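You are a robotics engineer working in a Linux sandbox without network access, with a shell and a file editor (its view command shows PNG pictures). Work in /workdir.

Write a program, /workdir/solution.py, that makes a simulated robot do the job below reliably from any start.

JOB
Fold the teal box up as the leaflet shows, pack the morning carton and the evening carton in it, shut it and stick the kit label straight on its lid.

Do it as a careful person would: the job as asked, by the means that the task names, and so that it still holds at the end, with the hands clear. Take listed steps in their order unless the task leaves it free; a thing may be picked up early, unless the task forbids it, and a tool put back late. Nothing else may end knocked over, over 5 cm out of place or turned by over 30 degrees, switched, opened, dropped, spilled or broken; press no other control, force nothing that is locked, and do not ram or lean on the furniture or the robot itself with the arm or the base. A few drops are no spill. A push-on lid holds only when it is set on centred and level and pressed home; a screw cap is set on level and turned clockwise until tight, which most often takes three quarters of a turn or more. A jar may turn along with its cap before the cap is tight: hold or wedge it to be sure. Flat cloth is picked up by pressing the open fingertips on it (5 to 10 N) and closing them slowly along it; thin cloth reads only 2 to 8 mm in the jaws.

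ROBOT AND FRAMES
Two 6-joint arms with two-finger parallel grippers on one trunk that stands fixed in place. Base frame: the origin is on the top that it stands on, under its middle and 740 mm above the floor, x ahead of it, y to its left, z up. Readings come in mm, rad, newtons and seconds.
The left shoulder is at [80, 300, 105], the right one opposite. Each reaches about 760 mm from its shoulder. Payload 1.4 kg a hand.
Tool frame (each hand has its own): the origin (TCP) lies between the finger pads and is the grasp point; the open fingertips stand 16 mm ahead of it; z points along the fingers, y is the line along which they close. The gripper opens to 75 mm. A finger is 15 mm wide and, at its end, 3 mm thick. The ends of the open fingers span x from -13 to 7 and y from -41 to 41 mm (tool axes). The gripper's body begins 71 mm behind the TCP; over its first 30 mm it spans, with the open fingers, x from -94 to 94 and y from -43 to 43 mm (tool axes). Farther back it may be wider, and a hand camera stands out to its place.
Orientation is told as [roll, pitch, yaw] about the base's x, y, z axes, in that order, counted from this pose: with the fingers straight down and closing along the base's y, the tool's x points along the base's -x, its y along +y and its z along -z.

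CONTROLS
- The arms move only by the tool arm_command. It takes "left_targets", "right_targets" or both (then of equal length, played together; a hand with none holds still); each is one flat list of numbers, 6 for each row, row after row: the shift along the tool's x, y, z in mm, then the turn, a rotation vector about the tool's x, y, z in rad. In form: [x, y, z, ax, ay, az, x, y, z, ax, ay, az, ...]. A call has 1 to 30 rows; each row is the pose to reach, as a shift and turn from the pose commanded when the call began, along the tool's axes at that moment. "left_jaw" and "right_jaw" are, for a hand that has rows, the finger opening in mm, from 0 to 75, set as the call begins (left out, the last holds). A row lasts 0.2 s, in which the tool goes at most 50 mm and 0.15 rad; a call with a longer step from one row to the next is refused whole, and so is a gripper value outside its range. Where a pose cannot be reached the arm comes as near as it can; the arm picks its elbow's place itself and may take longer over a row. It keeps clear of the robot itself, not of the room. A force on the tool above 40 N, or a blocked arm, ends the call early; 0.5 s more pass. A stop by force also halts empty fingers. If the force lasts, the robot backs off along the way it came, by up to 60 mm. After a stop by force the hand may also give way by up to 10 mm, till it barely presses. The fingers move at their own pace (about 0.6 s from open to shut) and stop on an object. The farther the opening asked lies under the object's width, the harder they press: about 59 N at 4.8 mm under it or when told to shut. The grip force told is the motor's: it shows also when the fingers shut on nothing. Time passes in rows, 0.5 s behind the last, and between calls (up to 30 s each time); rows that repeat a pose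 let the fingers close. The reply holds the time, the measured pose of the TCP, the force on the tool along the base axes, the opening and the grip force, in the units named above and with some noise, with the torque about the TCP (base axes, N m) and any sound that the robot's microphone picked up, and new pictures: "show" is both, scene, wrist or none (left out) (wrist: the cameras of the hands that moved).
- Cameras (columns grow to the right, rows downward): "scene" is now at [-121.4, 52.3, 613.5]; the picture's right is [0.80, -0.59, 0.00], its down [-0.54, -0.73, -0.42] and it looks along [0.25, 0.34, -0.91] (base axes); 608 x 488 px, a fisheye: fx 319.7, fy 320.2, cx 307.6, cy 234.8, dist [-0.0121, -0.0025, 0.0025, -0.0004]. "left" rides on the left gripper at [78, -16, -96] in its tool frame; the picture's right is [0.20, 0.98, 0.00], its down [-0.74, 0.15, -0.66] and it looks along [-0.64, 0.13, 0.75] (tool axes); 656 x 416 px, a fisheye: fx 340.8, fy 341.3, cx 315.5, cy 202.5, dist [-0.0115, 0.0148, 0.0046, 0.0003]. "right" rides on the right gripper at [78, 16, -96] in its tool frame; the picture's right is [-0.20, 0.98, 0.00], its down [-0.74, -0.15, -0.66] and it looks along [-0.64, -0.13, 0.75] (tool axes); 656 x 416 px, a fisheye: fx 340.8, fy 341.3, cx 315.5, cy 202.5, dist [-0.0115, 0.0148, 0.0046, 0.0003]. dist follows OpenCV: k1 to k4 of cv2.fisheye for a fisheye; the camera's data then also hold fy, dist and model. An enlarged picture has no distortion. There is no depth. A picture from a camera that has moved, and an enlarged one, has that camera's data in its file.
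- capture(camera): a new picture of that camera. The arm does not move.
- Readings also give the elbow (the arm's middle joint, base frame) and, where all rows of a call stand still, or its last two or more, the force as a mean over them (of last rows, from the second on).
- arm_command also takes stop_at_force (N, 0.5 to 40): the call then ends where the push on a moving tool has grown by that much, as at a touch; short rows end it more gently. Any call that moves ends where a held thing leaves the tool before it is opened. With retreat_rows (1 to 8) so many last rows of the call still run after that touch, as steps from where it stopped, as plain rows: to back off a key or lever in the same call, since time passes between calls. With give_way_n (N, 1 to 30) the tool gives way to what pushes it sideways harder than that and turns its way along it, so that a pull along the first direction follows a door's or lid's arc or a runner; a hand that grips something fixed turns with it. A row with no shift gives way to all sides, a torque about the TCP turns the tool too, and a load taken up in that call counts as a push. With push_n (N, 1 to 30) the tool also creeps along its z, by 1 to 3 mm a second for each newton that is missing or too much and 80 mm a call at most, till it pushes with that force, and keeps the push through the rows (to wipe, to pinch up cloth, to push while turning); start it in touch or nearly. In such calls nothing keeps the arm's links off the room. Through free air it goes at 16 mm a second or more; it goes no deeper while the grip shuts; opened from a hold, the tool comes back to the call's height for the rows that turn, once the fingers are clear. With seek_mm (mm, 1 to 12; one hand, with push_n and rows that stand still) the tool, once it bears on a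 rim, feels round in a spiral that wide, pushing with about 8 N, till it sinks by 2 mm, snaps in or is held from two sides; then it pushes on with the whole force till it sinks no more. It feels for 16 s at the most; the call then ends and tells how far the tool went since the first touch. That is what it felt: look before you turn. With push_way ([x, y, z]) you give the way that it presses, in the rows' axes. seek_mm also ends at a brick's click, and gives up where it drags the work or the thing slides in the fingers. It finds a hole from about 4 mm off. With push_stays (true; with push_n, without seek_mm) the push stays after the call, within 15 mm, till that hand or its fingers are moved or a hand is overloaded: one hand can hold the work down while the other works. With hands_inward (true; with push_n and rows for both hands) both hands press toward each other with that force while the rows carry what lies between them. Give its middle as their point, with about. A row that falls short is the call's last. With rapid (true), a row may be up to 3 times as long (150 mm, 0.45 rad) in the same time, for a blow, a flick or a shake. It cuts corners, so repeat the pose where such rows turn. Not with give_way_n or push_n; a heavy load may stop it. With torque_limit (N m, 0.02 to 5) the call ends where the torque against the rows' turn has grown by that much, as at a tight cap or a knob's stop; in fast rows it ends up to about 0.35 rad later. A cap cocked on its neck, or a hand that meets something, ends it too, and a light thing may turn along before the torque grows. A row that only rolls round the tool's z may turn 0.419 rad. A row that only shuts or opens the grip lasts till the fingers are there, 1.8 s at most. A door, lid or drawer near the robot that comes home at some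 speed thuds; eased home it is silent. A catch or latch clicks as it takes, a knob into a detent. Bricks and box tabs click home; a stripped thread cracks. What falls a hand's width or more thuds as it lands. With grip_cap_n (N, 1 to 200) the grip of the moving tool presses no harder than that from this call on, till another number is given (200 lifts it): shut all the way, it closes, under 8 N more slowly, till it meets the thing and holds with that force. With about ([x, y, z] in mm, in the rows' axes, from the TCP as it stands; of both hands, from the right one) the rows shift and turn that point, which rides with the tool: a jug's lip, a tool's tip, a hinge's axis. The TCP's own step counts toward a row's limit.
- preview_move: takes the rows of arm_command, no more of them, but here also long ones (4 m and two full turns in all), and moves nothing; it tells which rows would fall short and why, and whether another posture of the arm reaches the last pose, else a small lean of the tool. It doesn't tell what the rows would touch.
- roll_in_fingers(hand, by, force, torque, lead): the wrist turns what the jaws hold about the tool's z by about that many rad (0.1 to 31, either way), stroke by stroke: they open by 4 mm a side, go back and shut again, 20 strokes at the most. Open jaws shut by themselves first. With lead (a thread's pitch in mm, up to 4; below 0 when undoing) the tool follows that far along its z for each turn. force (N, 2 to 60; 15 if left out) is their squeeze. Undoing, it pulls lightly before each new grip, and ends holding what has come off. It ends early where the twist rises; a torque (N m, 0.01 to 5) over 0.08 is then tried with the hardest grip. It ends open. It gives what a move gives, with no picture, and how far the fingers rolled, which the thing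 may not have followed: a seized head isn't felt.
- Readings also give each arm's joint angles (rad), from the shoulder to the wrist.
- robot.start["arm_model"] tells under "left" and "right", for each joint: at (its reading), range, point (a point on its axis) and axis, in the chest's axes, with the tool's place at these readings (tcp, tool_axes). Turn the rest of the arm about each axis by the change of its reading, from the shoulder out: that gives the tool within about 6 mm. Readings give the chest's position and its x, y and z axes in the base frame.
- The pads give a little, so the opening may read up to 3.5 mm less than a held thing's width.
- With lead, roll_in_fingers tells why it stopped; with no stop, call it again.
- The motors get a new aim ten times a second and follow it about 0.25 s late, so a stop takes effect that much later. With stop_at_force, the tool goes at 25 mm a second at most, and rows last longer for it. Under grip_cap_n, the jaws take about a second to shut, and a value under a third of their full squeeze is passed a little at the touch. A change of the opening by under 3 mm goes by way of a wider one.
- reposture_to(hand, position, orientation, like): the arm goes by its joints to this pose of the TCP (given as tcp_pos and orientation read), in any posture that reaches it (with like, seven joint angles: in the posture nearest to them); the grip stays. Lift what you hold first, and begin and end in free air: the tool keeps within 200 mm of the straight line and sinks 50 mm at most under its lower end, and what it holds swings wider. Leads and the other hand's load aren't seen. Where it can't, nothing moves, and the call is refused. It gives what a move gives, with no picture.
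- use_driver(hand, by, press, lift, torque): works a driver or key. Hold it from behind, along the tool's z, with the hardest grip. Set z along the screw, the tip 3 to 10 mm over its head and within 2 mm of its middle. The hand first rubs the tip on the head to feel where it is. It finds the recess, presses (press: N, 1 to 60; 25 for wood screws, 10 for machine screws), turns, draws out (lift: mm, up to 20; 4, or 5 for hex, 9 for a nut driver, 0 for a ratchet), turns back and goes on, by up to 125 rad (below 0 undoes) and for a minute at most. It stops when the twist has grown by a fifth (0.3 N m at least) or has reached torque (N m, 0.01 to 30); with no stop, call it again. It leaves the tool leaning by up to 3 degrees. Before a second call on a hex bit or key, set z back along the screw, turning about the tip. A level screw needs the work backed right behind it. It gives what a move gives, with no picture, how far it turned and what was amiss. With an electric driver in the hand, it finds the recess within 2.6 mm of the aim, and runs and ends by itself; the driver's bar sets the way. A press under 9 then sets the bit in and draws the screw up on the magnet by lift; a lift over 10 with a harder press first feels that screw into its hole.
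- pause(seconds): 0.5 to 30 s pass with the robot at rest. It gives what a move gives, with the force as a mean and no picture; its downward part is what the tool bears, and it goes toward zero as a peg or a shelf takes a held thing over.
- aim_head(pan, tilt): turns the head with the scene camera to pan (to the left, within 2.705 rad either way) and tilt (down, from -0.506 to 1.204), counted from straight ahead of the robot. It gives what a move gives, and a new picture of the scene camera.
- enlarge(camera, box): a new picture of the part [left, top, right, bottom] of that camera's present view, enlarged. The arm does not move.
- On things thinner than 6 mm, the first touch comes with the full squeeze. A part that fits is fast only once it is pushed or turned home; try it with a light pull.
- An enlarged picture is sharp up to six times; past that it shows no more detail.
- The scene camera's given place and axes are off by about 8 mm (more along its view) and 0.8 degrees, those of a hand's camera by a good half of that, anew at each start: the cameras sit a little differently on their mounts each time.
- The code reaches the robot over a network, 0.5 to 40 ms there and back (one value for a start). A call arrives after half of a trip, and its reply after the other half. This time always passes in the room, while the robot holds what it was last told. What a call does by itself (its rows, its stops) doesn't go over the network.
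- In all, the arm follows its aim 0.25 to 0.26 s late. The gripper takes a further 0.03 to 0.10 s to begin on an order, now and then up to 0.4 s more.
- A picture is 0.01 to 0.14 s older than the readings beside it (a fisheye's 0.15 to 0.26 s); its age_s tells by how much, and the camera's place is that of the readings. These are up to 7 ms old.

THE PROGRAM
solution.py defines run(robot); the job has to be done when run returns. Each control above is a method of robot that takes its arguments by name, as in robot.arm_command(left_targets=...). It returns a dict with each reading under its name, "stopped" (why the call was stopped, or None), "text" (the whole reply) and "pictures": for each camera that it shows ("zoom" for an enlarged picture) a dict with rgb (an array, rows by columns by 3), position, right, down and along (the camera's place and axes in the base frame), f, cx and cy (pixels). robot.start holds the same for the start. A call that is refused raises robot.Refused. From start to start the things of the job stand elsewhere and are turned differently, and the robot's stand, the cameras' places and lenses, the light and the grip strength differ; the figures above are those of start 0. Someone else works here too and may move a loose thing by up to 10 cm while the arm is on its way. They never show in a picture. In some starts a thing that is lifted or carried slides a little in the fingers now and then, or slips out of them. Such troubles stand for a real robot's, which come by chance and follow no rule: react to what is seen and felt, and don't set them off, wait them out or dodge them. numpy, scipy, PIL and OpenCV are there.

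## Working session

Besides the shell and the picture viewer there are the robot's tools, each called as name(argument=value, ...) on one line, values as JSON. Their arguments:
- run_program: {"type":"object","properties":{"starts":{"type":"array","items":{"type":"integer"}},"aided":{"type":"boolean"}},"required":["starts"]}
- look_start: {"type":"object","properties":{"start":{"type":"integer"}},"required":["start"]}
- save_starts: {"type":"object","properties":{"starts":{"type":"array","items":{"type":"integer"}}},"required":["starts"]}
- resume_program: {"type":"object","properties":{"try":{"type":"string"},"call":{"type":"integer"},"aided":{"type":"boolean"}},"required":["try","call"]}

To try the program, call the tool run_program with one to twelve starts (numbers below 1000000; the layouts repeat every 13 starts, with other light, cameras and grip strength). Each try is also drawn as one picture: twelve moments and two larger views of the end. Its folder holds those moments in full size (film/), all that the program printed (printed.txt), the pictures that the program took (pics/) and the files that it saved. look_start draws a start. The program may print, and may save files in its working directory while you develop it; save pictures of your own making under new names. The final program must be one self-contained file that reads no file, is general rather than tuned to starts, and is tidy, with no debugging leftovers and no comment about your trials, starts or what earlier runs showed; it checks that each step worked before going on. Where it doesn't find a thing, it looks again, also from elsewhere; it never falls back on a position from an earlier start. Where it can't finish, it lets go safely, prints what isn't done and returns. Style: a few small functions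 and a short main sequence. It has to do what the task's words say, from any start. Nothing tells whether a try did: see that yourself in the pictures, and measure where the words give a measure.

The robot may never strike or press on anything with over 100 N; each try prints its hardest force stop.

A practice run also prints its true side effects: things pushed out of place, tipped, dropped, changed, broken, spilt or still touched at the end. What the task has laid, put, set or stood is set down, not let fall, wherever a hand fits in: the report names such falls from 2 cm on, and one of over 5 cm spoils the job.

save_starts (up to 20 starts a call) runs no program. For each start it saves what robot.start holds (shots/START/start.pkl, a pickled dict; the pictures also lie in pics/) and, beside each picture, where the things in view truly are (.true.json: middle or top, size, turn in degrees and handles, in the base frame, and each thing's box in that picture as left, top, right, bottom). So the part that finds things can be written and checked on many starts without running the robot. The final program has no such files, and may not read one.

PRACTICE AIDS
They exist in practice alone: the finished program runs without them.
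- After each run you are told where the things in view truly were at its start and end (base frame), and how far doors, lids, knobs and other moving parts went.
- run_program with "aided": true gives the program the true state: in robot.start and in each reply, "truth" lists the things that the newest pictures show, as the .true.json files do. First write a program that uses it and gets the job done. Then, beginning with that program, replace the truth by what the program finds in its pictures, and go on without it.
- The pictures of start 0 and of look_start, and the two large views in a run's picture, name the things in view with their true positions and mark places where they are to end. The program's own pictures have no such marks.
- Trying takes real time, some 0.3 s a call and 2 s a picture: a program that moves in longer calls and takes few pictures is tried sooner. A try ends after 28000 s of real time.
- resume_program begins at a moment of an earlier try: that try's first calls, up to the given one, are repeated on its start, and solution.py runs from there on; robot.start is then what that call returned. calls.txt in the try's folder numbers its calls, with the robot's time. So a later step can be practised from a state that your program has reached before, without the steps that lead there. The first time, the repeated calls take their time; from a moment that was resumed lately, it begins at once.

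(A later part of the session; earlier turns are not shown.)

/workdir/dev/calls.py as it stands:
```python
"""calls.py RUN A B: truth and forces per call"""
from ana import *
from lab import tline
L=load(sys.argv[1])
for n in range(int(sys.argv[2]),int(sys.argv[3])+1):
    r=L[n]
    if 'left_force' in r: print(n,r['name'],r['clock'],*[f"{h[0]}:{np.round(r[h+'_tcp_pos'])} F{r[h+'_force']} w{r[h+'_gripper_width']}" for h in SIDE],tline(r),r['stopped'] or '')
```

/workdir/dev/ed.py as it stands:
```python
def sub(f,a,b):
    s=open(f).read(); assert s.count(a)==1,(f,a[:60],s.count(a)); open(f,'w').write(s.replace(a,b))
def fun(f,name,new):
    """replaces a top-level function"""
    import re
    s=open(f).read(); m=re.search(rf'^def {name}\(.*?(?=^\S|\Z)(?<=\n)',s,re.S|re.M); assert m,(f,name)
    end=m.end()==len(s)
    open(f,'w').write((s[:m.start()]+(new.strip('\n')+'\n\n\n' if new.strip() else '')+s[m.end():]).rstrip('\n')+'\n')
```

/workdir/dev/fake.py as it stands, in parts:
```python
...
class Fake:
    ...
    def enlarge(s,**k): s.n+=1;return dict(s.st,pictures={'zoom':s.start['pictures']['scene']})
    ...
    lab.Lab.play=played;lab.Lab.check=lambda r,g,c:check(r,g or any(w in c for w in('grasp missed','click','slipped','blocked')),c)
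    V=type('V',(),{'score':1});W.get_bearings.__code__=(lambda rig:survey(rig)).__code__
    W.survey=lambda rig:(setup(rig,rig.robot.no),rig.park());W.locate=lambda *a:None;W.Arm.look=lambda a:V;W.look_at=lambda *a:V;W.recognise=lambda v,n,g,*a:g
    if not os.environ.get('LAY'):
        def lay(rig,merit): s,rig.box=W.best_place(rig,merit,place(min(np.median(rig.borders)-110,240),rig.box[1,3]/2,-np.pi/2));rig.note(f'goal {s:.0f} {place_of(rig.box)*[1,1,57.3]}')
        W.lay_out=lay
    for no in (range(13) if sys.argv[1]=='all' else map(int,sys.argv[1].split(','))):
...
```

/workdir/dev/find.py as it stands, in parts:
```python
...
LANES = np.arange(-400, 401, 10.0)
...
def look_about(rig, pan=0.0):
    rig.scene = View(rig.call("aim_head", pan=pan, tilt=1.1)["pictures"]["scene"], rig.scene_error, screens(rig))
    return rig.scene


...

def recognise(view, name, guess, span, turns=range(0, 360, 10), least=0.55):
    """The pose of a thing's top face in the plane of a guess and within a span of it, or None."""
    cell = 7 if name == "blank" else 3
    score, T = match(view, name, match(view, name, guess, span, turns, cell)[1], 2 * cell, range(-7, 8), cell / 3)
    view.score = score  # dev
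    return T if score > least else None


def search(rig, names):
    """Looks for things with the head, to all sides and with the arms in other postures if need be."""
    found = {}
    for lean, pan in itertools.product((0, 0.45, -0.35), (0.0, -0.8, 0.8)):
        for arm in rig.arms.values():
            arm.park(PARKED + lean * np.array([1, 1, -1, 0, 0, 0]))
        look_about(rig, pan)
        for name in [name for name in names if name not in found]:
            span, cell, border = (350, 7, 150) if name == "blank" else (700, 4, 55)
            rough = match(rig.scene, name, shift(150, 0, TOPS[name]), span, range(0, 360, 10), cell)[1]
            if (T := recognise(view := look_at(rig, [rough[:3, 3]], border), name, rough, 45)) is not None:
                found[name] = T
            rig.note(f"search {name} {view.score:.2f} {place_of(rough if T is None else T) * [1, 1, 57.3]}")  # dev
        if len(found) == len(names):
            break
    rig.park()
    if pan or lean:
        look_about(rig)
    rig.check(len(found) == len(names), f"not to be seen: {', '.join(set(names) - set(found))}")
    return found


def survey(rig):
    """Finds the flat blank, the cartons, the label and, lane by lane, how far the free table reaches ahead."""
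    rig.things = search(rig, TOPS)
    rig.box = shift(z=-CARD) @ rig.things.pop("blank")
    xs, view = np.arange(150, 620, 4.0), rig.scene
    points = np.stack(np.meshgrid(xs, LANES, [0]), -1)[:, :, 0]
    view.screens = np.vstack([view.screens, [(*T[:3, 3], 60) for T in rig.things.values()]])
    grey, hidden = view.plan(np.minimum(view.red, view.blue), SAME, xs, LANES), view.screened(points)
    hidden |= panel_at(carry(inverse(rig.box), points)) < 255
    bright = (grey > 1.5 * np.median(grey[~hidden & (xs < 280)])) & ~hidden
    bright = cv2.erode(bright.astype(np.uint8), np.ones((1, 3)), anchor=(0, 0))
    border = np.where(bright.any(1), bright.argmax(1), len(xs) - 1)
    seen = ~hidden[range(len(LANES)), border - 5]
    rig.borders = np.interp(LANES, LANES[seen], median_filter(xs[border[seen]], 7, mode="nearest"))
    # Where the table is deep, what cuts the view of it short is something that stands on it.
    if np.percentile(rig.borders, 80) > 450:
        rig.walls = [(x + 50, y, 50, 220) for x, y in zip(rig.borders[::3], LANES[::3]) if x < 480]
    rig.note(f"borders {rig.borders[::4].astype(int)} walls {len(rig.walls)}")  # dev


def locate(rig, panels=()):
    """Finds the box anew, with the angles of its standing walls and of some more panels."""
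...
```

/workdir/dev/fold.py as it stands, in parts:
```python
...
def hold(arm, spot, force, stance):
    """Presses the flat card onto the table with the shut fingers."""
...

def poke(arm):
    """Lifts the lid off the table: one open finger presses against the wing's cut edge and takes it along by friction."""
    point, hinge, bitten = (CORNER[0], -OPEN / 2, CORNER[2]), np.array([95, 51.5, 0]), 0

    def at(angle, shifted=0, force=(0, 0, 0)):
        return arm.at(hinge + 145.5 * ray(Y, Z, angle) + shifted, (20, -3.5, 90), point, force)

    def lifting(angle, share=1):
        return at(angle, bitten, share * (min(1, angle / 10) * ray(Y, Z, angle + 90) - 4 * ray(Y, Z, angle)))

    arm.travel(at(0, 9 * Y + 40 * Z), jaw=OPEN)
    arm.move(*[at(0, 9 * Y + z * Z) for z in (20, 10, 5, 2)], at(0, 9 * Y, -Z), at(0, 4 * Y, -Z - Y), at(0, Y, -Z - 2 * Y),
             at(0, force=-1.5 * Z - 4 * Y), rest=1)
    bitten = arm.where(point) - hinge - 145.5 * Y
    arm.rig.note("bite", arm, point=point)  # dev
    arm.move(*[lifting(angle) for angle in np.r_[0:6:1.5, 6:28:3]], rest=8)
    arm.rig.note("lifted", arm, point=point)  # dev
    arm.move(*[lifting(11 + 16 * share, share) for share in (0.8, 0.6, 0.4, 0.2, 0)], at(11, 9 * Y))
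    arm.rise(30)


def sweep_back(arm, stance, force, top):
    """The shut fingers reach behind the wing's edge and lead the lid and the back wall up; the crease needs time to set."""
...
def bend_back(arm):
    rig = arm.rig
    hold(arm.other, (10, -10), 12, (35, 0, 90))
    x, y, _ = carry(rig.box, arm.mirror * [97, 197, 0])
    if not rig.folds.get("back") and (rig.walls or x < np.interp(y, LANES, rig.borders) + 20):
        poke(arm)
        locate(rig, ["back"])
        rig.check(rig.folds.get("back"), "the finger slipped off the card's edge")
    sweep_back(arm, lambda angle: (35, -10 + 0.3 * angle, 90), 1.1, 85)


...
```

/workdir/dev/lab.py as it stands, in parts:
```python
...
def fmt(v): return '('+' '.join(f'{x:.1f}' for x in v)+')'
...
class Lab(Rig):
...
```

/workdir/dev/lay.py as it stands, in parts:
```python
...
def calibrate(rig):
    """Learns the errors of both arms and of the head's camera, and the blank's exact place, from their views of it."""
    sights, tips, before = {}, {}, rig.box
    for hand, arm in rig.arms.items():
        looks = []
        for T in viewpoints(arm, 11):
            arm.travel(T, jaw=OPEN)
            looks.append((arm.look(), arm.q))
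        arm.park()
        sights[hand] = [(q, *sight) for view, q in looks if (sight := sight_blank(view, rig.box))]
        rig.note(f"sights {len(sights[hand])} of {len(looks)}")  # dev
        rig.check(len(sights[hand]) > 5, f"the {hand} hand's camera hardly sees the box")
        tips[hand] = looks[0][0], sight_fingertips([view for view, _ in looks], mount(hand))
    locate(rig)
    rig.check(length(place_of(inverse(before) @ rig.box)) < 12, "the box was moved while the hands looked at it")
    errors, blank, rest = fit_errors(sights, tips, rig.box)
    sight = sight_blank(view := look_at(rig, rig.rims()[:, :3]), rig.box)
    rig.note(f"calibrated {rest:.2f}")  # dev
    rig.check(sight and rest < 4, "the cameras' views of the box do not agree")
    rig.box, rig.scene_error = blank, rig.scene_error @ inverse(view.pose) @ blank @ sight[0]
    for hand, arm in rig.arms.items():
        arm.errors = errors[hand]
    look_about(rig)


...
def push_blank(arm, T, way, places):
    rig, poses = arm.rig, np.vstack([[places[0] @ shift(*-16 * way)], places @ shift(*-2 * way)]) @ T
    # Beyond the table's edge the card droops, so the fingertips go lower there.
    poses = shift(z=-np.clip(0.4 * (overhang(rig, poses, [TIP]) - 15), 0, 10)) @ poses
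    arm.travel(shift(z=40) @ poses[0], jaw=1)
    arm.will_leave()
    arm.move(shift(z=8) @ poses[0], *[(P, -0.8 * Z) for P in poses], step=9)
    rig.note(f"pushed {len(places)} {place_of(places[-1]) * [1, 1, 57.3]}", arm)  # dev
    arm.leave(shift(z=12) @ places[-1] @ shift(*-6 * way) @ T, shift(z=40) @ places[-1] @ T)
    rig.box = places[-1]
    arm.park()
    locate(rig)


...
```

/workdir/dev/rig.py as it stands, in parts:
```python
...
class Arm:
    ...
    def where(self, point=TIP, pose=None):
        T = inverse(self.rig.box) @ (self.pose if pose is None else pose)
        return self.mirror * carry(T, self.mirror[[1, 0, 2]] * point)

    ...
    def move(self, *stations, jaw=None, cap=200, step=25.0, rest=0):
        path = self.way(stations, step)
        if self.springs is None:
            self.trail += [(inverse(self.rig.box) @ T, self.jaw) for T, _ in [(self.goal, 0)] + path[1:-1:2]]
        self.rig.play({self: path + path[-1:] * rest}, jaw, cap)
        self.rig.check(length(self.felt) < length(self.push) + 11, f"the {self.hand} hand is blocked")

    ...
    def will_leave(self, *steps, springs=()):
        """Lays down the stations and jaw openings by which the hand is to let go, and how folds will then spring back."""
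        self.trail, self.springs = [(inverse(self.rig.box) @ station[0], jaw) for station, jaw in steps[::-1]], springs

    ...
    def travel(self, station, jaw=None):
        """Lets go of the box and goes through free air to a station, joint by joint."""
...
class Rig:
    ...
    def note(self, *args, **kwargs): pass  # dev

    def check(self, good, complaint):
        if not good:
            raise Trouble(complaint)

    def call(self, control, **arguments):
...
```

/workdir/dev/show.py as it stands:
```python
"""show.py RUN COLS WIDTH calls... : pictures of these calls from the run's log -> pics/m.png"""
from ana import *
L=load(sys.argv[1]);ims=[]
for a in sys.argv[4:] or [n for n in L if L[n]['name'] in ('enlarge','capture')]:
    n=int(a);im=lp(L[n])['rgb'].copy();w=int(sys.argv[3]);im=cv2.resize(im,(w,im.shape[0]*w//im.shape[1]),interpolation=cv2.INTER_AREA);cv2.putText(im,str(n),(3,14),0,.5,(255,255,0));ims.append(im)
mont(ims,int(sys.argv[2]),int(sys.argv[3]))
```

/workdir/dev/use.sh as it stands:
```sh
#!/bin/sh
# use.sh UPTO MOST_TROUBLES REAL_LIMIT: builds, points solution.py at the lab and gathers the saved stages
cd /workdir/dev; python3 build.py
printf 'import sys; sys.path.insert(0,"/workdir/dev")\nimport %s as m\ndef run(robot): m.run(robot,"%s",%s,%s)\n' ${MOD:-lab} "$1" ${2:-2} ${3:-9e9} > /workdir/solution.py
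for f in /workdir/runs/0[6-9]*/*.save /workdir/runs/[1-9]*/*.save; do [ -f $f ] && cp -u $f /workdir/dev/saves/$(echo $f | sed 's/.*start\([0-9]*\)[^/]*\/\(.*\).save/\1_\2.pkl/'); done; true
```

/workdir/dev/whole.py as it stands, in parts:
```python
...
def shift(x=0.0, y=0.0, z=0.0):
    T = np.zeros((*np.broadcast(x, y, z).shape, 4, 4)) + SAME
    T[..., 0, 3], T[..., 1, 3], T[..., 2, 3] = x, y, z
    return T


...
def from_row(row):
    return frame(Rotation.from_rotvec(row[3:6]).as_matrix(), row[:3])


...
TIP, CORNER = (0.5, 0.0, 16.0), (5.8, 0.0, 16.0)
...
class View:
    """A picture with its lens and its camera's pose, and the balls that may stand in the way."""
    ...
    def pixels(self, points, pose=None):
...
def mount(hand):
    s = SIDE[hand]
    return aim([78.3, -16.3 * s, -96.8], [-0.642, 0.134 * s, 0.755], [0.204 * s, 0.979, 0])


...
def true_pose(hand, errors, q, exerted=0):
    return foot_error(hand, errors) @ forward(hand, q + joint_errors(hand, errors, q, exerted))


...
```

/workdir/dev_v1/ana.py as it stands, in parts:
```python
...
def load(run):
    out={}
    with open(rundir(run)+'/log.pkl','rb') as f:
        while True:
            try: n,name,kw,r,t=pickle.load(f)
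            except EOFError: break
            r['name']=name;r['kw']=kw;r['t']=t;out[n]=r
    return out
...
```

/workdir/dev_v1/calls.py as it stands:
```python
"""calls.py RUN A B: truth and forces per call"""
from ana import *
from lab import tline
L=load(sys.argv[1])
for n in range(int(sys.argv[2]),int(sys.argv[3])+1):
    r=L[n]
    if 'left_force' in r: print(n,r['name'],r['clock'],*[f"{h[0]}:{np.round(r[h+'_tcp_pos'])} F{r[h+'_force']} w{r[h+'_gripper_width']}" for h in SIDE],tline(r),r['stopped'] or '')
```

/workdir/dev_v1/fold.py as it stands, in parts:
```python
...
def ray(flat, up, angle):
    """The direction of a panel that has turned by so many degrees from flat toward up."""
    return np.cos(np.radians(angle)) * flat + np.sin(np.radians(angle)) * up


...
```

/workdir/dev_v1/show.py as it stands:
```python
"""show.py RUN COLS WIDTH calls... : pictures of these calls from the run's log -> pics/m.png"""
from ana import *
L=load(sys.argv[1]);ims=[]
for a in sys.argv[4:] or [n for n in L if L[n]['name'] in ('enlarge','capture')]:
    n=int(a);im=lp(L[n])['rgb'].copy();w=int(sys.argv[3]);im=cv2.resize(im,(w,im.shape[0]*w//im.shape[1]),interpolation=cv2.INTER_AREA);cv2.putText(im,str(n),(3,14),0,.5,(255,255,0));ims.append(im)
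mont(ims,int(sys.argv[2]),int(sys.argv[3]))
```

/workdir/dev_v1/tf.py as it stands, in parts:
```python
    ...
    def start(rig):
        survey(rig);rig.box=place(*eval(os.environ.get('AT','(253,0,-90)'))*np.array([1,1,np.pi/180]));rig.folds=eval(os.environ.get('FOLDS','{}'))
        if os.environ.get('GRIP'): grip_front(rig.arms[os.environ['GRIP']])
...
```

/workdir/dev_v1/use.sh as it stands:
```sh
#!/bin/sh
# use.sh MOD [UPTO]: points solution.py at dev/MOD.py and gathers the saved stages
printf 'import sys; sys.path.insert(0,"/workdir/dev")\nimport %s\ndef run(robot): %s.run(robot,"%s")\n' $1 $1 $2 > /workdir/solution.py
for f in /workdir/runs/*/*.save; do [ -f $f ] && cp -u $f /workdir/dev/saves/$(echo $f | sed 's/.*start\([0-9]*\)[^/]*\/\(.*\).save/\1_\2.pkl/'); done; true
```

View /workdir/runs/060_start4/film.png

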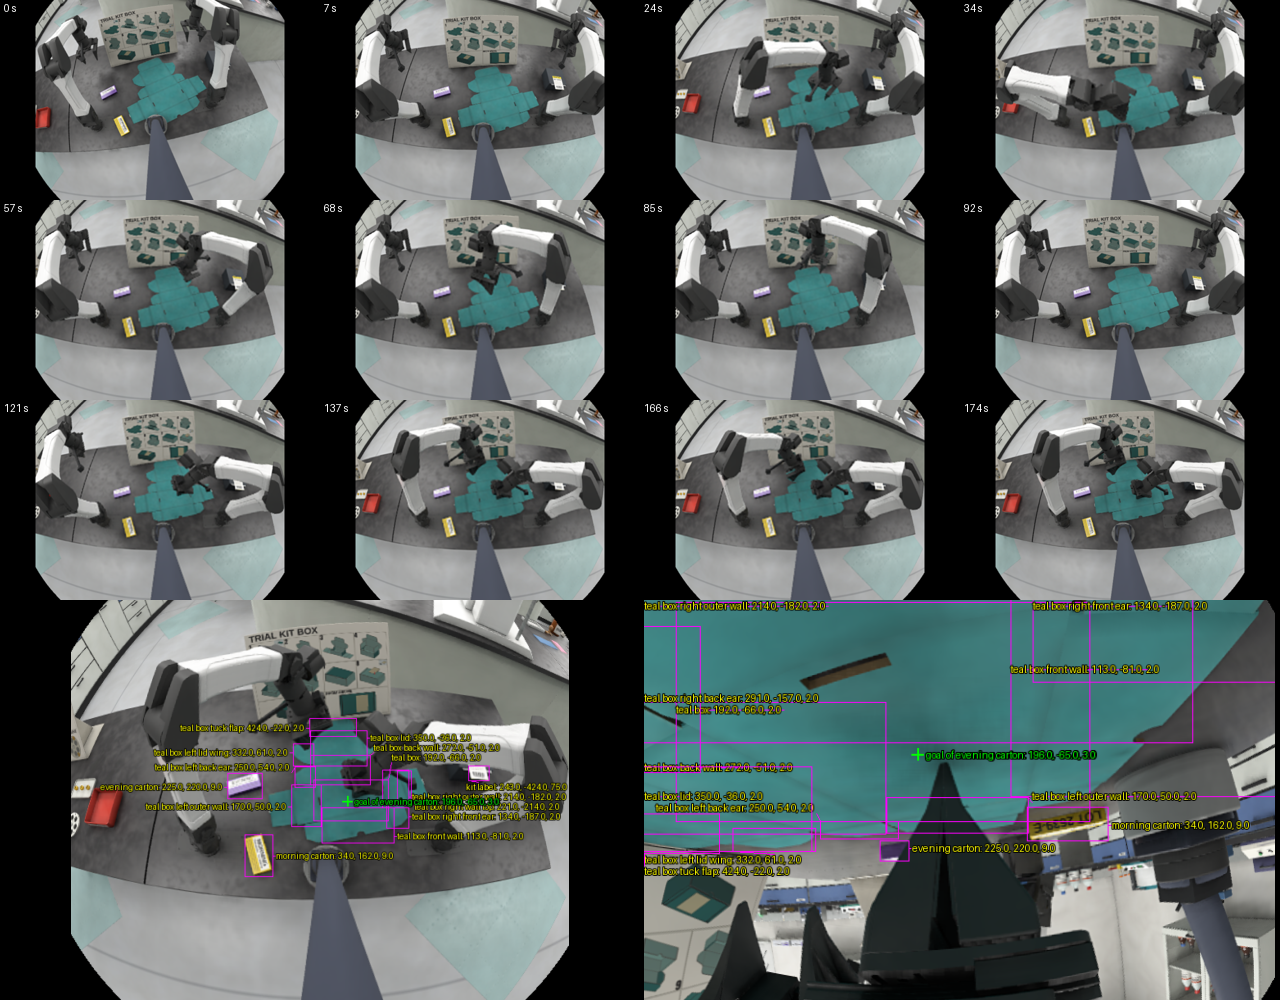

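```bash
cd /workdir; sed -n 28,60p dev_v1/fold.py; for r in 018 019 020 021; do grep -i -A1 "bite" runs/${r}_start10/out.txt | cut -c1-170| head -12; done; cd dev; python3 calls.py 060_start4 88 92 | cut -c1-220; python3 - <<'E'
import pickle,numpy as np,lab
np.set_printoptions(precision=1,suppress=True,linewidth=200)
for f in ('/workdir/runs/060_start4/93.5.save',):
    d=pickle.load(open(f,'rb'))
    for h,a in d['arms'].items(): print(h,(a['errors']-lab.ERROR_MEAN)/lab.ERROR_SPREAD)
E
```

```text
    note(arm.rig, "hold", arm, point=CORNER)  # dev


def poke(arm, hinge, flat, length, stance, finger, lift, push, top):
    """Bends a panel up from the table: one open finger presses against its cut edge and takes it along by friction."""
    point = (CORNER[0], finger * OPEN / 2, CORNER[2])

    def at(angle, shifted=(0, 0, 0), force=(0, 0, 0)):
        return arm.at(hinge + length * ray(flat, Z, angle) + shifted, stance, point, force)

    def lifting(angle, share=1):
        force = lift * min(1, angle / 10) * ray(flat, Z, angle + 90) - push * ray(flat, Z, angle)
        return at(angle, bitten, share * force)

    arm.travel(at(0, 7 * flat + 40 * Z), jaw=OPEN)
    for _ in range(3):
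        arm.move(*[at(0, 7 * flat + z * Z) for z in (20, 10, 5, 2)], at(0, 7 * flat, -Z), at(0, 4 * flat, -Z - flat),
                 at(0, flat, -Z - 2 * flat), at(0, force=-1.5 * Z - push * flat), rest=1)
        bitten = arm.where(point, true_pose(arm.hand, arm.errors, arm.q)) - hinge - length * flat
        note(arm.rig, "bite", arm, point=point)  # dev
        arm.move(*[lifting(angle) for angle in np.r_[0:6:1.5, 6:top + 1:3]])
        stuck = np.dot(arm.felt, arm.push) > 0.6 * np.dot(arm.push, arm.push)
        note(arm.rig, f"lifted {stuck}", arm, point=point)  # dev
        arm.move(*[lifting(top * (0.4 + 0.6 * share), share) for share in (0.8, 0.6, 0.4, 0.2, 0)], at(0.4 * top, 9 * flat))
        if stuck:
            arm.rise(25)
            return 0.6 * (top - 10)
    raise Trouble("the finger slips off the card's edge")


def sweep(arm, panel, along, length, stance, force, top, depth=13, dwell=9):
    """Folds a bent panel over: the shut fingers reach behind its edge and follow its arc, making up for their lag."""
    folds, (_, (dx, dy), distance, _) = arm.rig.folds, PANELS[panel]
[117] bite r:(106.7 195.5 2.0) e(1.7 2.0 2.0) F(-0.8 -3.3 -2.3) w74.9 l:(24.4 27.6 13.5) e(-1.3 0.1 2.3) F(0.4 -0.2 -8.3) w0.0  box[240,0,2]-90/0 lid-6
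[118] lift 15 r:(106.4 163.1 24.6) e(1.4 -26.0 -12.2) F(-0.2 -0.1 -0.2) w74.9  box[240,0,2]-90/0 lid-2
--
[139] bite r:(48.3 -115.3 0.5) e(3.3 -5.0 0.5) F(-2.3 6.4 -4.1) w75.2 l:(28.2 -27.2 -0.9) e(-2.3 1.5 2.5) F(0.1 -0.1 -13.0) w0.0  box[240,0,2]-90/0 
[140] lift 15 r:(37.6 -82.2 25.4) e(-7.4 26.5 10.2) F(-1.8 2.1 -2.6) w75.2  box[241,0,2]-89/0 
  bite [119] raw(-3.9 26.3 3.8) w(-3.8 23.2 3.5) F(-0.5 4.1 -0.7) box[240,0,2]-90/0 
  4deg [122] raw(1.7 34.6 4.7) w(2.9 28.7 4.1) F(1.0 6.3 4.0) box[240,0,2]-90/0 
--
  bite [128] raw(-3.6 13.0 2.5) w(-3.9 9.8 2.7) F(0.0 3.7 -0.6) box[240,0,2]-90/0 
  4deg [129] raw(-4.7 14.6 5.9) w(-4.4 9.6 5.8) F(1.1 5.6 1.7) box[240,0,2]-90/0 F5
--
  bite [135] raw(2.6 5.0 0.9) w(2.7 -1.3 0.3) F(-1.3 8.4 -1.6) box[240,0,2]-90/0 
  4deg [136] raw(-1.5 45.7 17.2) w(-1.7 45.1 17.1) F(0.5 0.3 1.0) box[240,0,2]-90/0 
--
  bite [142] raw(-3.4 14.7 1.5) w(-3.1 9.5 1.5) F(-0.2 6.4 -0.2) box[240,0,2]-90/0 
  4deg [143] raw(-3.7 15.9 4.0) w(-2.7 8.6 4.1) F(0.8 8.6 2.2) box[240,0,2]-90/0 F3
  bite [119] w(2.1 -2.9 0.8) F(-1.6 8.5 -3.4) [240,0,2]-90/0 
  4deg [120] w(2.7 -2.3 4.0) F(0.1 8.8 0.6) [240,0,2]-90/0 F3
--
  bite [126] w(3.5 -0.2 0.7) F(-2.6 6.4 -4.8) [241,-1,2]-89/0 
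  4deg [127] w(3.4 0.7 3.4) F(0.9 6.6 1.9) [242,-1,2]-89/0 F3
[115] bite r:(34.3 -112.4 0.5) e(2.3 -2.1 0.5) F(-1.3 7.0 -2.2) w75.0  box[240,0,2]-90/0 
[116] lifted False r:(30.6 -63.5 34.8) e(-3.2 34.1 2.6) F(0.4 0.7 -0.5) w75.0  box[244,-2,2]-87/0 
[118] bite r:(34.4 -106.5 0.5) e(2.4 3.8 0.5) F(-2.3 6.2 -4.3) w75.0  box[244,-2,2]-87/0 
[119] lifted False r:(32.2 -55.2 34.4) e(-1.9 36.6 2.2) F(0.2 0.3 -0.3) w75.0  box[244,-2,2]-87/0 
[121] bite r:(32.9 -106.4 0.6) e(0.9 3.9 0.6) F(-1.7 6.2 -3.0) w75.0  box[244,-2,2]-87/0 
[122] lifted False r:(29.4 -55.6 34.2) e(-3.3 36.5 1.8) F(0.8 0.1 0.5) w75.0  box[244,-2,2]-87/0 
left [ 0.7 -0.3 -0.5 -1.  -0.1  0.9 -0.5 -0.  -0.2  0.1 -0.3  0.4 -1.1  0.3 -1.  -0.   0.4  0.5  0.1 -0.5 -0.6  1. ]
right [-1.1  0.1  0.8 -0.1 -1.   2.  -0.6  0.2  1.   0.7  0.4 -0.4  0.4  0.2 -1.3 -0.  -0.2 -0.9 -0.2  0.8  1.1  1.8]Traceback (most recent call last):
  File "/workdir/dev/calls.py", line 4, in <module>
    L=load(sys.argv[1])
  File "/workdir/dev/ana.py", line 11, in load
    with open(rundir(run)+'/log.pkl','rb') as f:
              ~~~~~~^^^^^
  File "/workdir/dev/ana.py", line 8, in rundir
    a=str(run).split("_"); return sorted(glob.glob(f"/workdir/runs/{int(a[0]):03d}_"+(f"start{a[1]}" if len(a)>1 else "*")))[0]
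                                  ~~~~~~~~~~~~~~~~~~~~~~~~~~~~~~~~~~~~~~~~~~~~~~~~~~~~~~~~~~~~~~~~~~~~~~~~~~~~~~~~~~~~~~~~~~^^^
IndexError: list index out of range
```

```bash
cd /workdir; cut -c1-170 runs/018_start10/out.txt | head -24; cut -c1-150 runs/019_start10/out.txt | head -40;  cut -c1-150 runs/020_start10/out.txt | head -24; cd dev; python3 calls.py 60_4 88 92 | cut -c1-220
```

```text
=== call 111 t=193.1 next: back
[114] hold l:(18.8 -9.7 5.0) e(-1.2 0.3 2.0) F(0.2 -0.2 -8.6) w0.0  box[240,0,2]-90/0 
[117] bite r:(106.7 195.5 2.0) e(1.7 2.0 2.0) F(-0.8 -3.3 -2.3) w74.9 l:(24.4 27.6 13.5) e(-1.3 0.1 2.3) F(0.4 -0.2 -8.3) w0.0  box[240,0,2]-90/0 lid-6
[118] lift 15 r:(106.4 163.1 24.6) e(1.4 -26.0 -12.2) F(-0.2 -0.1 -0.2) w74.9  box[240,0,2]-90/0 lid-2
[119] lifted r:(109.5 55.7 132.8) e(4.5 -9.7 -10.1) F(-0.3 0.1 -0.4) w74.9  box[240,0,2]-90/0 
[120] released r:(105.7 163.7 145.6) e(0.7 0.1 -0.9) F(-0.4 0.1 -0.7) w74.9  box[240,0,2]-90/0 
[122] located B(242.0 -2.9 -90.6) B45 | box[240,0,2]-90/0 
[125] hold l:(137.8 2.2 4.5) e(-0.2 2.2 1.5) F(-0.3 0.2 -12.8) w0.0  box[240,0,2]-90/0 lid-2
[128] swept r:(110.8 -65.9 61.2) e(5.8 -5.4 -4.3) F(-1.0 0.4 -1.4) w0.0 l:(137.8 2.3 4.5) e(-0.2 2.3 1.5) F(-0.2 0.0 -12.5) w0.0  box[240,0,2]-90/0 
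[131] released r:(100.0 88.2 167.8) e(-0.7 1.3 -2.2) F(0.4 -0.3 0.7) w0.0  box[240,0,2]-90/0 
[133] located B(242.0 -2.9 -90.6) B85 | box[240,0,2]-90/0 
=== call 133 t=249.7 next: front
[136] hold l:(32.8 9.4 6.0) e(-2.2 1.4 3.0) F(-0.0 -0.1 -13.1) w0.0  box[240,0,2]-90/0 lid-2
[139] bite r:(48.3 -115.3 0.5) e(3.3 -5.0 0.5) F(-2.3 6.4 -4.1) w75.2 l:(28.2 -27.2 -0.9) e(-2.3 1.5 2.5) F(0.1 -0.1 -13.0) w0.0  box[240,0,2]-90/0 
[140] lift 15 r:(37.6 -82.2 25.4) e(-7.4 26.5 10.2) F(-1.8 2.1 -2.6) w75.2  box[241,0,2]-89/0 
[141] lifted r:(47.1 -64.9 47.2) e(2.1 17.3 -4.5) F(1.0 -0.3 1.4) w75.2  box[241,0,2]-89/0 
[142] released r:(46.2 -114.8 72.9) e(1.2 1.3 0.8) F(-1.0 -0.0 -1.4) w75.2  box[241,0,2]-89/0 
[144] swept r:(54.0 -11.3 16.4) e(9.0 0.4 -8.1) F(0.9 -0.2 1.9) w0.2 l:(33.5 10.0 5.2) e(-1.5 2.0 2.2) F(0.2 -0.3 -12.6) w0.0  box[241,0,2]-89/0 
[147] released r:(42.2 -66.2 90.9) e(1.5 0.5 1.7) F(-1.3 0.1 -2.1) w0.2  box[241,0,2]-89/0 
[149] located B(243.0 -2.9 -89.6) B85 F87 | box[241,0,2]-89/0 
=== call 149 t=283.9 next: ears
=== call 111 t=193.1 next: back
[114] hold l:(4.7 26.8 6.2) e(-3.3 -1.2 3.2) F(-0.2 -0.3 -19.2) w0.0  box[240,0,2]-90/0 
front (35, 6, 90) P9
  down [117] raw(3.4 -8.8 0.0) w(3.2 -8.6 0.4) F(-1.5 0.5 -3.3) box[240,0,2]-90/0 
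  edge [118] raw(0.6 3.9 0.4) w(0.8 2.6 0.5) F(-0.8 1.9 -1.3) box[240,0,2]-90/0 
  bite [119] raw(-3.9 26.3 3.8) w(-3.8 23.2 3.5) F(-0.5 4.1 -0.7) box[240,0,2]-90/0 
  4deg [122] raw(1.7 34.6 4.7) w(2.9 28.7 4.1) F(1.0 6.3 4.0) box[240,0,2]-90/0 
  13deg [123] raw(4.6 33.4 6.9) w(6.0 27.2 5.9) F(3.3 5.9 8.8) box[240,0,2]-90/0 
front (35, 6, 90) P6
  down [126] raw(2.0 -6.9 0.0) w(1.6 -6.7 0.4) F(-1.2 0.1 -2.8) box[240,0,2]-90/0 
  edge [127] raw(1.6 -2.2 0.3) w(1.8 -4.6 0.5) F(-1.0 3.1 -1.8) box[240,0,2]-90/0 
  bite [128] raw(-3.6 13.0 2.5) w(-3.9 9.8 2.7) F(0.0 3.7 -0.6) box[240,0,2]-90/0 
  4deg [129] raw(-4.7 14.6 5.9) w(-4.4 9.6 5.8) F(1.1 5.6 1.7) box[240,0,2]-90/0 F5
  13deg [130] raw(-1.8 24.0 13.1) w(-1.1 19.7 12.5) F(1.4 3.9 3.6) box[240,0,2]-90/0 
front (35, 15, 90) P9
  down [133] raw(2.4 -7.3 0.5) w(2.2 -6.8 0.9) F(-2.5 1.0 -4.8) box[240,0,2]-90/0 
  edge [134] raw(2.0 -1.6 0.6) w(2.0 -3.9 0.6) F(-1.2 3.3 -2.0) box[240,0,2]-90/0 
  bite [135] raw(2.6 5.0 0.9) w(2.7 -1.3 0.3) F(-1.3 8.4 -1.6) box[240,0,2]-90/0 
  4deg [136] raw(-1.5 45.7 17.2) w(-1.7 45.1 17.1) F(0.5 0.3 1.0) box[240,0,2]-90/0 
  13deg [137] raw(-2.0 49.8 26.9) w(-2.3 49.5 26.9) F(0.8 -0.1 0.5) box[240,0,2]-90/0 
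front (35, 3.5, 90) P9
  down [140] raw(2.1 -7.7 -0.0) w(1.7 -8.0 0.4) F(-1.4 0.3 -3.5) box[240,0,2]-90/0 
  edge [141] raw(-0.5 8.0 0.7) w(-0.5 7.3 0.8) F(-0.4 1.0 -0.8) box[240,0,2]-90/0 
  bite [142] raw(-3.4 14.7 1.5) w(-3.1 9.5 1.5) F(-0.2 6.4 -0.2) box[240,0,2]-90/0 
  4deg [143] raw(-3.7 15.9 4.0) w(-2.7 8.6 4.1) F(0.8 8.6 2.2) box[240,0,2]-90/0 F3
  13deg [144] raw(-2.0 18.3 10.8) w(-1.1 11.2 10.8) F(2.0 8.2 3.7) box[242,-1,2]-89/0 F11
FAILED Trouble('a pose was out of reach') ['exp:30', 'trial:20', 'move:118', 'play:207']
[150] then l:(9.1 27.1 1.4) e(0.0 0.0 0.0) F(-0.0 0.0 0.0) w0.0 r:(3.2 -57.0 7.4) e(0.0 0.0 0.0) F(0.0 0.0 0.0) w75.2  box[242,-1,2]-89/0 
=== call 111 t=193.1 next: back
[114] hold l:(-3.5 26.8 7.0) e(-3.5 -1.2 4.0) F(0.1 -0.3 -18.6) w0.0  box[240,0,2]-90/0 
front (35, 3.5, 90) P9
  down [117] w(2.5 -9.5 0.4) F(-1.0 0.4 -2.5) [240,0,2]-90/0 
  edge [118] w(1.5 0.1 0.5) F(-1.6 2.4 -3.3) [240,0,2]-90/0 
  bite [119] w(2.1 -2.9 0.8) F(-1.6 8.5 -3.4) [240,0,2]-90/0 
  4deg [120] w(2.7 -2.3 4.0) F(0.1 8.8 0.6) [240,0,2]-90/0 F3
  13deg [121] w(4.5 -0.2 9.8) F(1.2 8.5 2.3) [241,-1,2]-89/0 F9
front (35, 3.5, 90) P7
  down [124] w(2.4 -6.8 0.5) F(-2.1 0.2 -4.1) [241,-1,2]-89/0 
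  edge [125] w(3.0 -4.6 0.4) F(-1.4 3.0 -2.9) [241,-1,2]-89/0 
  bite [126] w(3.5 -0.2 0.7) F(-2.6 6.4 -4.8) [241,-1,2]-89/0 
  4deg [127] w(3.4 0.7 3.4) F(0.9 6.6 1.9) [242,-1,2]-89/0 F3
  13deg [128] w(4.5 2.1 11.6) F(0.9 6.8 2.3) [242,-1,2]-89/0 F11
FAILED Trouble('stopped in row 5 (left hand): the force on the tool passed its limit at 40 N (the readings are from after the stop); the commanded pos
[135] then l:(-4.3 29.9 6.6) e(0.0 0.0 0.0) F(-0.0 0.0 0.0) w0.0 r:(34.1 -68.2 13.4) e(0.0 0.0 0.0) F(0.0 0.0 0.0) w74.9  box[246,-2,2]-87/0 
88 arm_command 121.0 l:[321. 387. 216.] F[-0.4, -0.4, -1.3] w0.0 r:[189. -75.  57.] F[1.7, 2.1, 1.5] w0.1 box[193,-66,2]-79/0  
89 arm_command 123.3 l:[321. 388. 217.] F[0.3, -0.8, -1.2] w0.0 r:[185. -76.  21.] F[-0.9, 0.9, 15.0] w0.1 box[193,-66,2]-79/0  
90 arm_command 127.3 l:[342.  64.  56.] F[-4.3, 2.2, -0.9] w75.2 r:[185. -76.  21.] F[-0.2, -0.5, 14.9] w0.1 box[193,-66,2]-79/0  
91 arm_command 129.6 l:[334.  64.  18.] F[7.0, -1.1, 4.6] w75.2 r:[185. -76.  21.] F[0.5, -1.5, 15.4] w0.1 box[193,-66,2]-79/0  
92 arm_command 134.1 l:[298.  64.  81.] F[0.0, 0.5, -1.4] w75.2 r:[185. -76.  21.] F[0.6, -1.8, 16.0] w0.1 box[192,-66,2]-79/0  
```

```bash
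cd /workdir/dev; grep -n "aim_head\|enlarge" ../runs/060_start3/calls.txt | cut -c1-60 | head -20 | tr '\n' ' '; python3 show.py 60_3 3 480 5 20 89 98 103 109
```

```text
5:5 7.7 s aim_head 6:6 7.7 s enlarge 7:7 8.3 s enlarge 8:8 8.8 s enlarge 9:9 9.3 s enlarge 10:10 10.9 s aim_head 11:11 11.4 s enlarge 12:12 13.6 s aim_head 13:13 14.0 s enlarge 16:16 19.2 s aim_head 17:17 19.6 s enlarge 20:20 24.3 s aim_head 89:89 109.6 s enlarge 90:90 110.1 s enlarge 91:91 111.3 s aim_head 98:98 129.5 s enlarge 103:103 142.2 s enlarge 109:109 159.9 s enlarge 115:115 174.3 s enlarge 120:120 185.5 s enlarge 
```

View /workdir/pics/m.png

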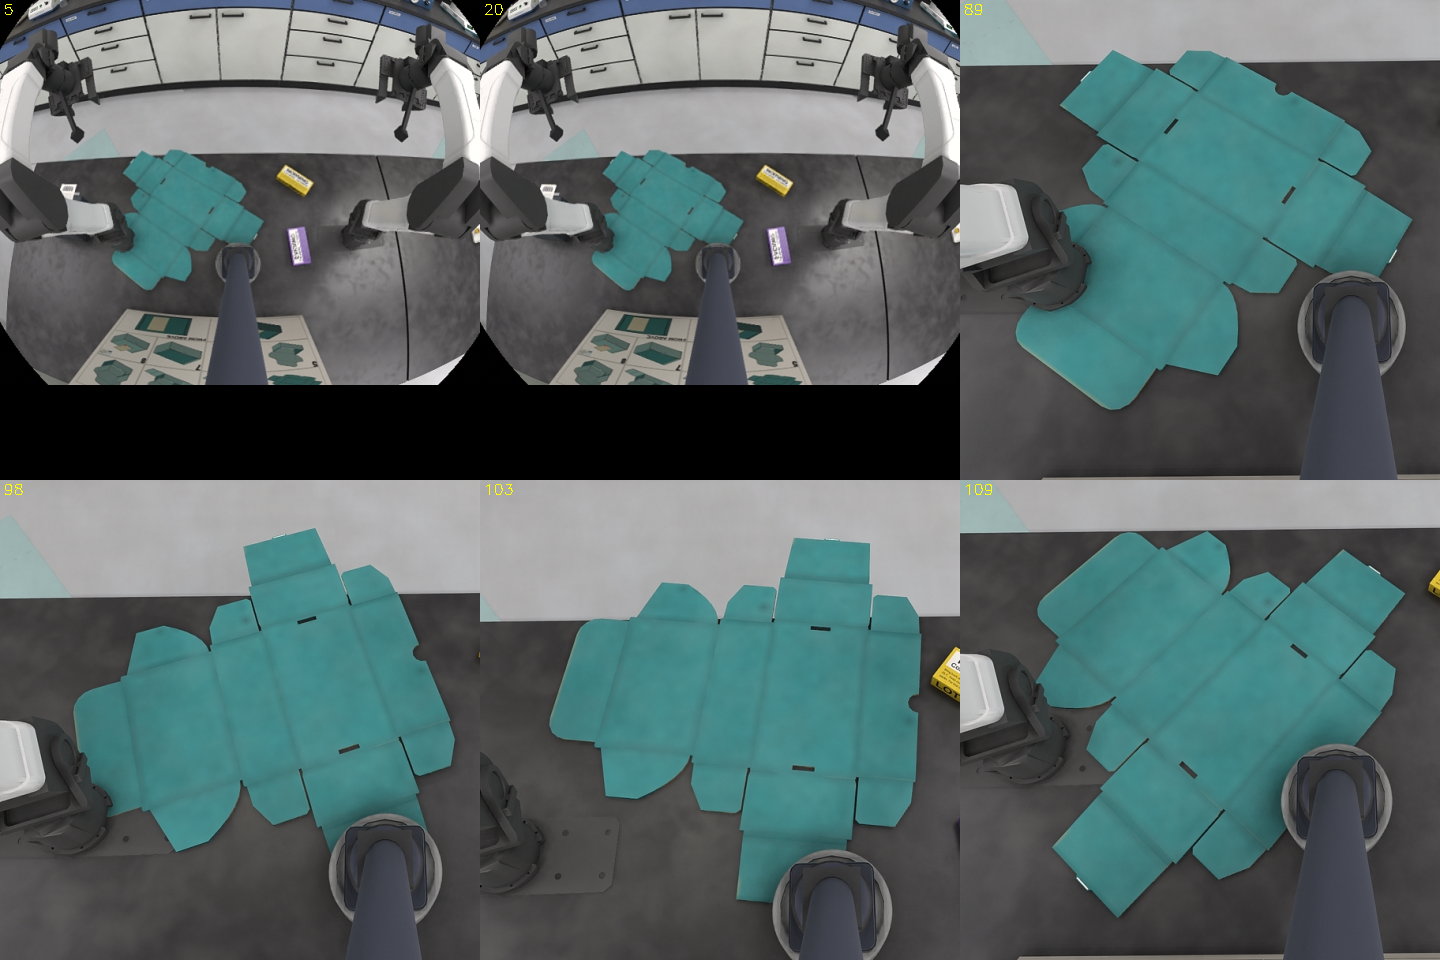

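```bash
cd /workdir/dev; python3 - <<'E'
from ed import *
import numpy as np
from scipy.spatial.transform import Rotation as R
print((R.from_euler('z',-24,degrees=True)*R.from_euler('YXZ',[28,-12,90],degrees=True)).as_euler('YXZ',degrees=True))
E
```

```text
[30.27025296 -0.18095395 68.95328967]
```

```bash
cd /workdir/dev; python3 - <<'E'
from ed import *
fun('fold.py','poke','''
def poke(arm):
    """Lifts the lid off the table: one finger's corner presses against the wing's cut edge and takes it along by friction."""
    point, outward = (CORNER[0], -22.5, CORNER[2]), ray(Y, X, 19)

    def at(height, behind=0, force=0, lift=0):
        angle = np.degrees(height / 115)
        push = lift * ray(Y, Z, angle + 90) - force * ray(outward, Z, angle)
        return arm.at((95, 82, 0) + 115 * ray(Y, Z, angle) + behind * outward, (30, 0, 69), point, push)

    arm.travel(at(40, 16), jaw=45)
    arm.move(*[at(height, 10) for height in (20, 10, 5, 2)], at(0, 9, 0, -2), at(0, 4, 1.5, -1.5), at(0, 0, 3.5, -1),
             at(0, 0, 5.5, -1), at(0, 0, 5.5, -0.5), at(0, 0, 5.5))
    arm.will_leave((at(25, 9), 45), (at(60, 20), 45))
    arm.rig.note("bite", arm, point=point)  # dev
    arm.move(*[at(height, 0, 5.5, min(1.2, height / 20)) for height in np.r_[1:6, 7:20:3, 25:60:6]], rest=1)
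    arm.rig.note("lifted", arm, point=point)  # dev
    arm.rig.check(arm.where(point)[1] > 170, "the finger slipped off the card's edge")
    arm.move(arm.goal and 0)
''')
sub('fold.py','    arm.move(arm.goal and 0)\n','''    arm.rig.call("pause", seconds=3)
    arm.move(*[at(25 + 30 * share, 0, 5.5 * share, share) for share in (0.8, 0.6, 0.4, 0.2, 0)])
    arm.rig.folds["back"] = 8
    arm.rig.note("poked", arm, point=point)  # dev
''')
sub('fold.py','''        poke(arm)
        locate(rig, ["back"])
        rig.check(rig.folds.get("back"), "the finger slipped off the card's edge")
    sweep_back(arm, lambda angle: (35, -10 + 0.3 * angle, 90), 1.1, 85)
''','''        poke(arm)
    sweep_back(arm, lambda angle: (35, -10 + 0.3 * angle, min(70 + angle / 3, 90)), 1.1, 88)
''')
sub('fold.py','hold(arm.other, (10, -10), 12,','hold(arm.other, (0, -10), 13,')
sub('lay.py','''    rig, poses = arm.rig, np.vstack([[places[0] @ shift(*-16 * way)], places @ shift(*-2 * way)]) @ T
''','''    rig, poses = arm.rig, np.vstack([[places[0] @ shift(*-16 * way)], places @ shift(*-2 * way)]) @ T
    pushes = np.vstack([0 * Z, 0 * Z, 1.2 * places[1:, :3, :3] @ way]) - 0.6 * Z
''')
sub('lay.py','*[(P, -0.8 * Z) for P in poses]','*zip(poses, pushes)')
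sub('main.py','''    survey(rig)
    calibrate(rig)
''','''    survey(rig)
    calibrate(rig)
    survey(rig)
    locate(rig)
''')
sub('find.py','for lean, pan in itertools.product((0, 0.45, -0.35), (0.0, -0.8, 0.8)):','for pan, lean in itertools.product((0.0, -0.8, 0.8), (0, 0.45, -0.35)):')
sub('find.py','least=0.55','least=0.48')
sub('find.py','''    seen = ~hidden[range(len(LANES)), border - 5]
''','''    lanes = np.arange(len(LANES))
    seen = ~hidden[lanes, border - 5] & ((grey[lanes, border] > 1.25 * grey[lanes, border - 4]) & (border > 5) | ~bright.any(1))
''')
sub('lay.py','''        arm.errors = errors[hand]
    look_about(rig)
''','''        arm.errors = errors[hand]
''')
E
python3 build.py; python3 fake.py 4 fold_ears; sh use.sh fold_ears 1 500
```

```text
4 calls 55 time 150 box [181.8 -67.7  -1.2]
```

resume_program(try="060_start4", call=87, aided=true)

```text
start 4: the program ran to its end; ended at 172 s after 18 calls; force stops 0; side effects: tk box is still touched; picture: runs/061_start4/film.png
truly, at the start (base frame, mm): teal box middle [133.0, -89.0, 2.0], turned -75.0 degrees; morning carton middle [34.0, 162.0, 9.0], turned -162.0 degrees; teal box inside top [137.0, -88.0, 3.0], turned -75.0 degrees; evening carton middle [225.0, 220.0, 9.0], turned -73.0 degrees; kit label middle [243.0, -424.0, 75.0], turned -94.0 degrees; label feeder middle [283.0, -427.0, 38.0], turned -94.0 degrees; teal box right lid wing middle [314.0, -143.0, 2.0], turned to 0.0 degrees (shut 90.0, open 0.0); teal box right back ear middle [238.0, -173.0, 2.0], turned to 0.0 degrees (shut 90.0, open 0.0); teal box right inner wall middle [180.0, -266.0, 2.0], turned to -0.0 degrees (shut 90.0, open 0.0); teal box right wall top middle [172.0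, -235.0, 2.0], turned to -0.0 degrees (shut 90.0, open 0.0); teal box right outer wall middle [163.0, -203.0, 2.0], turned to -0.0 degrees (shut 90.0, open 0.0); teal box tuck flap middle [362.0, -29.0, 2.0], turned to -0.0 degrees (shut 90.0, open 0.0); teal box lid middle [288.0, -48.0, 2.0], turned to -0.0 degrees (shut 90.0, open 0.0); teal box left lid wing middle [264.0, 47.0, 2.0], turned to 0.0 degrees (shut 90.0, open 0.0); box leaflet middle [503.0, -2.0, 133.0], turned -87.0 degrees; teal box back wall middle [212.0, -68.0, 2.0], turned to -0.0 degrees (shut 90.0, open 0.0)
truly, at the end (base frame, mm): teal box middle [192.0, -66.0, 2.0], turned -79.0 degrees; morning carton middle [34.0, 162.0, 9.0], turned -162.0 degrees; teal box inside top [196.0, -65.0, 3.0], turned -79.0 degrees; evening carton middle [225.0, 220.0, 9.0], turned -73.0 degrees; kit label middle [243.0, -424.0, 75.0], turned -94.0 degrees; teal box left lid wing middle [332.0, 60.0, 2.0], turned to -0.1 degrees (shut 90.0, open 0.0); teal box front wall middle [113.0, -81.0, 2.0], turned to 0.1 degrees (shut 90.0, open 0.0); teal box left back ear middle [251.0, 54.0, 2.0], turned to 0.0 degrees (shut 90.0, open 0.0); teal box back wall middle [272.0, -51.0, 2.0], turned to 0.1 degrees (shut 90.0, open 0.0); teal box right outer wall middle [214.0, -182.0, 2.0], turned to 0.0 degrees (shut 90.0, open 0.0); teal box lid middle [350.0, -36.0, 2.0], turned to 0.0 degrees (shut 90.0, open 0.0); teal box right front ear middle [134.0, -187.0, 2.0], turned to 0.0 degrees (shut 90.0, open 0.0); teal box left outer wall middle [171.0, 50.0, 2.0], turned to 0.0 degrees (shut 90.0, open 0.0); teal box left front ear middle [94.0, 25.0, 2.0], turned to 0.1 degrees (shut 90.0, open 0.0); teal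 box right back ear middle [291.0, -157.0, 2.0], turned to 0.0 degrees (shut 90.0, open 0.0); teal box right wall top middle [220.0, -214.0, 2.0], turned to 0.0 degrees (shut 90.0, open 0.0)
truly, parts that move: teal box right lid wing turns from 90 (shut) to 0 (open) degrees: 0 at the start, 0 to 0 on the way, 0 at the end; teal box right back ear turns from 90 (shut) to 0 (open) degrees: 0 at the start, 0 to 0 on the way, 0 at the end; teal box right inner wall turns from 90 (shut) to 0 (open) degrees: -0 at the start, -0 to -0 on the way, 0 at the end; teal box right wall top turns from 90 (shut) to 0 (open) degrees: -0 at the start, -0 to -0 on the way, 0 at the end; teal box right outer wall turns from 90 (shut) to 0 (open) degrees: -0 at the start, -0 to -0 on the way, 0 at the end; teal box tuck flap turns from 90 (shut) to 0 (open) degrees: -0 at the start, -0.7 to -0 on the way, -0.6 at the end; teal box lid turns from 90 (shut) to 0 (open) degrees: -0 at the start, -0 to -0 on the way, 0 at the end; teal box left lid wing turns from 90 (shut) to 0 (open) degrees: 0 at the start, -0.2 to 0 on the way, -0.1 at the end
```

```bash
cd /workdir; cut -c1-170 runs/061_start4/out.txt
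```

```text
[87] goal [201.7 -38.  -81.6] 14 now 15  
[87] >> bend_back left 15  
[91] bite l:(97.0 198.0 3.1) e(2.0 1.0 3.1) F(-3.1 -4.7 -3.2) w45.0  box[193,-66,2]-79/0 
[92] lifted l:(99.0 152.0 42.5) e(4.0 -32.1 -10.4) F(-0.2 -0.5 0.8) w44.6  box[193,-66,2]-79/0 
TROUBLE the finger slipped off the card's edge ['bend_back', 'poke']
[92] then l:(87.9 133.5 50.9) e(4.2 -31.4 -8.5) F(-0.2 -0.5 0.8) w44.6 r:(-6.6 -11.7 7.5) e(-2.2 -1.7 1.5) F(-0.3 0.3 -13.0) w0.2  box[193,-66,2]-79/0 
[97] located q0.99 B(191.9 -68.3 -80.3) err(-0.1 -1.0 -0.1) B0 B0/0 F0/0 
[97] goal [203.3 -43.5 -82.1] 14 now 8  
=== call 98 t=155 real=64 fold_walls
[98] >> bend_back left 15  
[102] bite l:(96.8 198.3 3.0) e(1.8 1.3 3.0) F(-2.8 -4.7 -2.4) w45.1  box[193,-66,2]-79/0 
[103] lifted l:(99.0 152.6 42.9) e(4.0 -31.5 -10.0) F(0.2 -0.6 1.5) w44.9  box[192,-66,2]-79/0 
TROUBLE the finger slipped off the card's edge ['bend_back', 'poke']
[103] then l:(87.8 134.1 51.3) e(4.1 -30.8 -8.2) F(0.2 -0.6 1.5) w44.9 r:(-6.6 -11.7 7.4) e(-2.2 -1.7 1.3) F(0.1 0.2 -12.1) w0.2  box[192,-66,2]-79/0 
```

```bash
cd /workdir/dev; cat >> lab.py <<'E'
def zoom(arm,point,half=45):
    v=View(arm.rig.robot.start['pictures'][arm.hand]);u=v.pixels(arm.mirror[[1,0,2]]*point,mount(arm.hand)@from_row(arm.errors[16:]))
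    arm.rig.robot.enlarge(camera=arm.hand,box=np.r_[u-half,u+half].astype(int).tolist())
def trial(f):
    def run(robot,*a):
        rig=Lab(robot)
        try: f(rig)
        except Exception:
            import traceback;traceback.print_exc(file=rig.out);rig.out.flush()
    return run
E
cat > q1.py <<'E'
from lab import *
@trial
def run(rig):
    arm=rig.arms['left'];hold(arm.other,(0,-10),13,(35,0,90))
    point, outward = (CORNER[0], -22.5, CORNER[2]), ray(Y, X, 19)
    def at(height, behind=0, force=0, lift=0):
        angle = np.degrees(height / 115)
        push = lift * ray(Y, Z, angle + 90) - force * ray(outward, Z, angle)
        return arm.at((95, 82, 0) + 115 * ray(Y, Z, angle) + behind * outward, (30, 0, 69), point, push)
    arm.travel(at(40,16),jaw=45)
    for i,a in enumerate([(10,10),(5,10),(2,10),(0,9,0,-2),(0,4,1.5,-1.5),(0,0,3.5,-1),(0,0,5.5,-1),(0,0,5.5,0),(2,0,5.5),(4,0,5.5),(6,0,5.5),(8,0,5.5),(11,0,5.5),(15,0,5.5)]):
        arm.move(at(*a));rig.note(str(a)+fmt(arm.where(point,true_pose('left',arm.errors,arm.q))),arm,point=point)
        if i in (3,7,9,11): zoom(arm,point)
E
MOD=q1 sh use.sh
```

```text
(no output)
```

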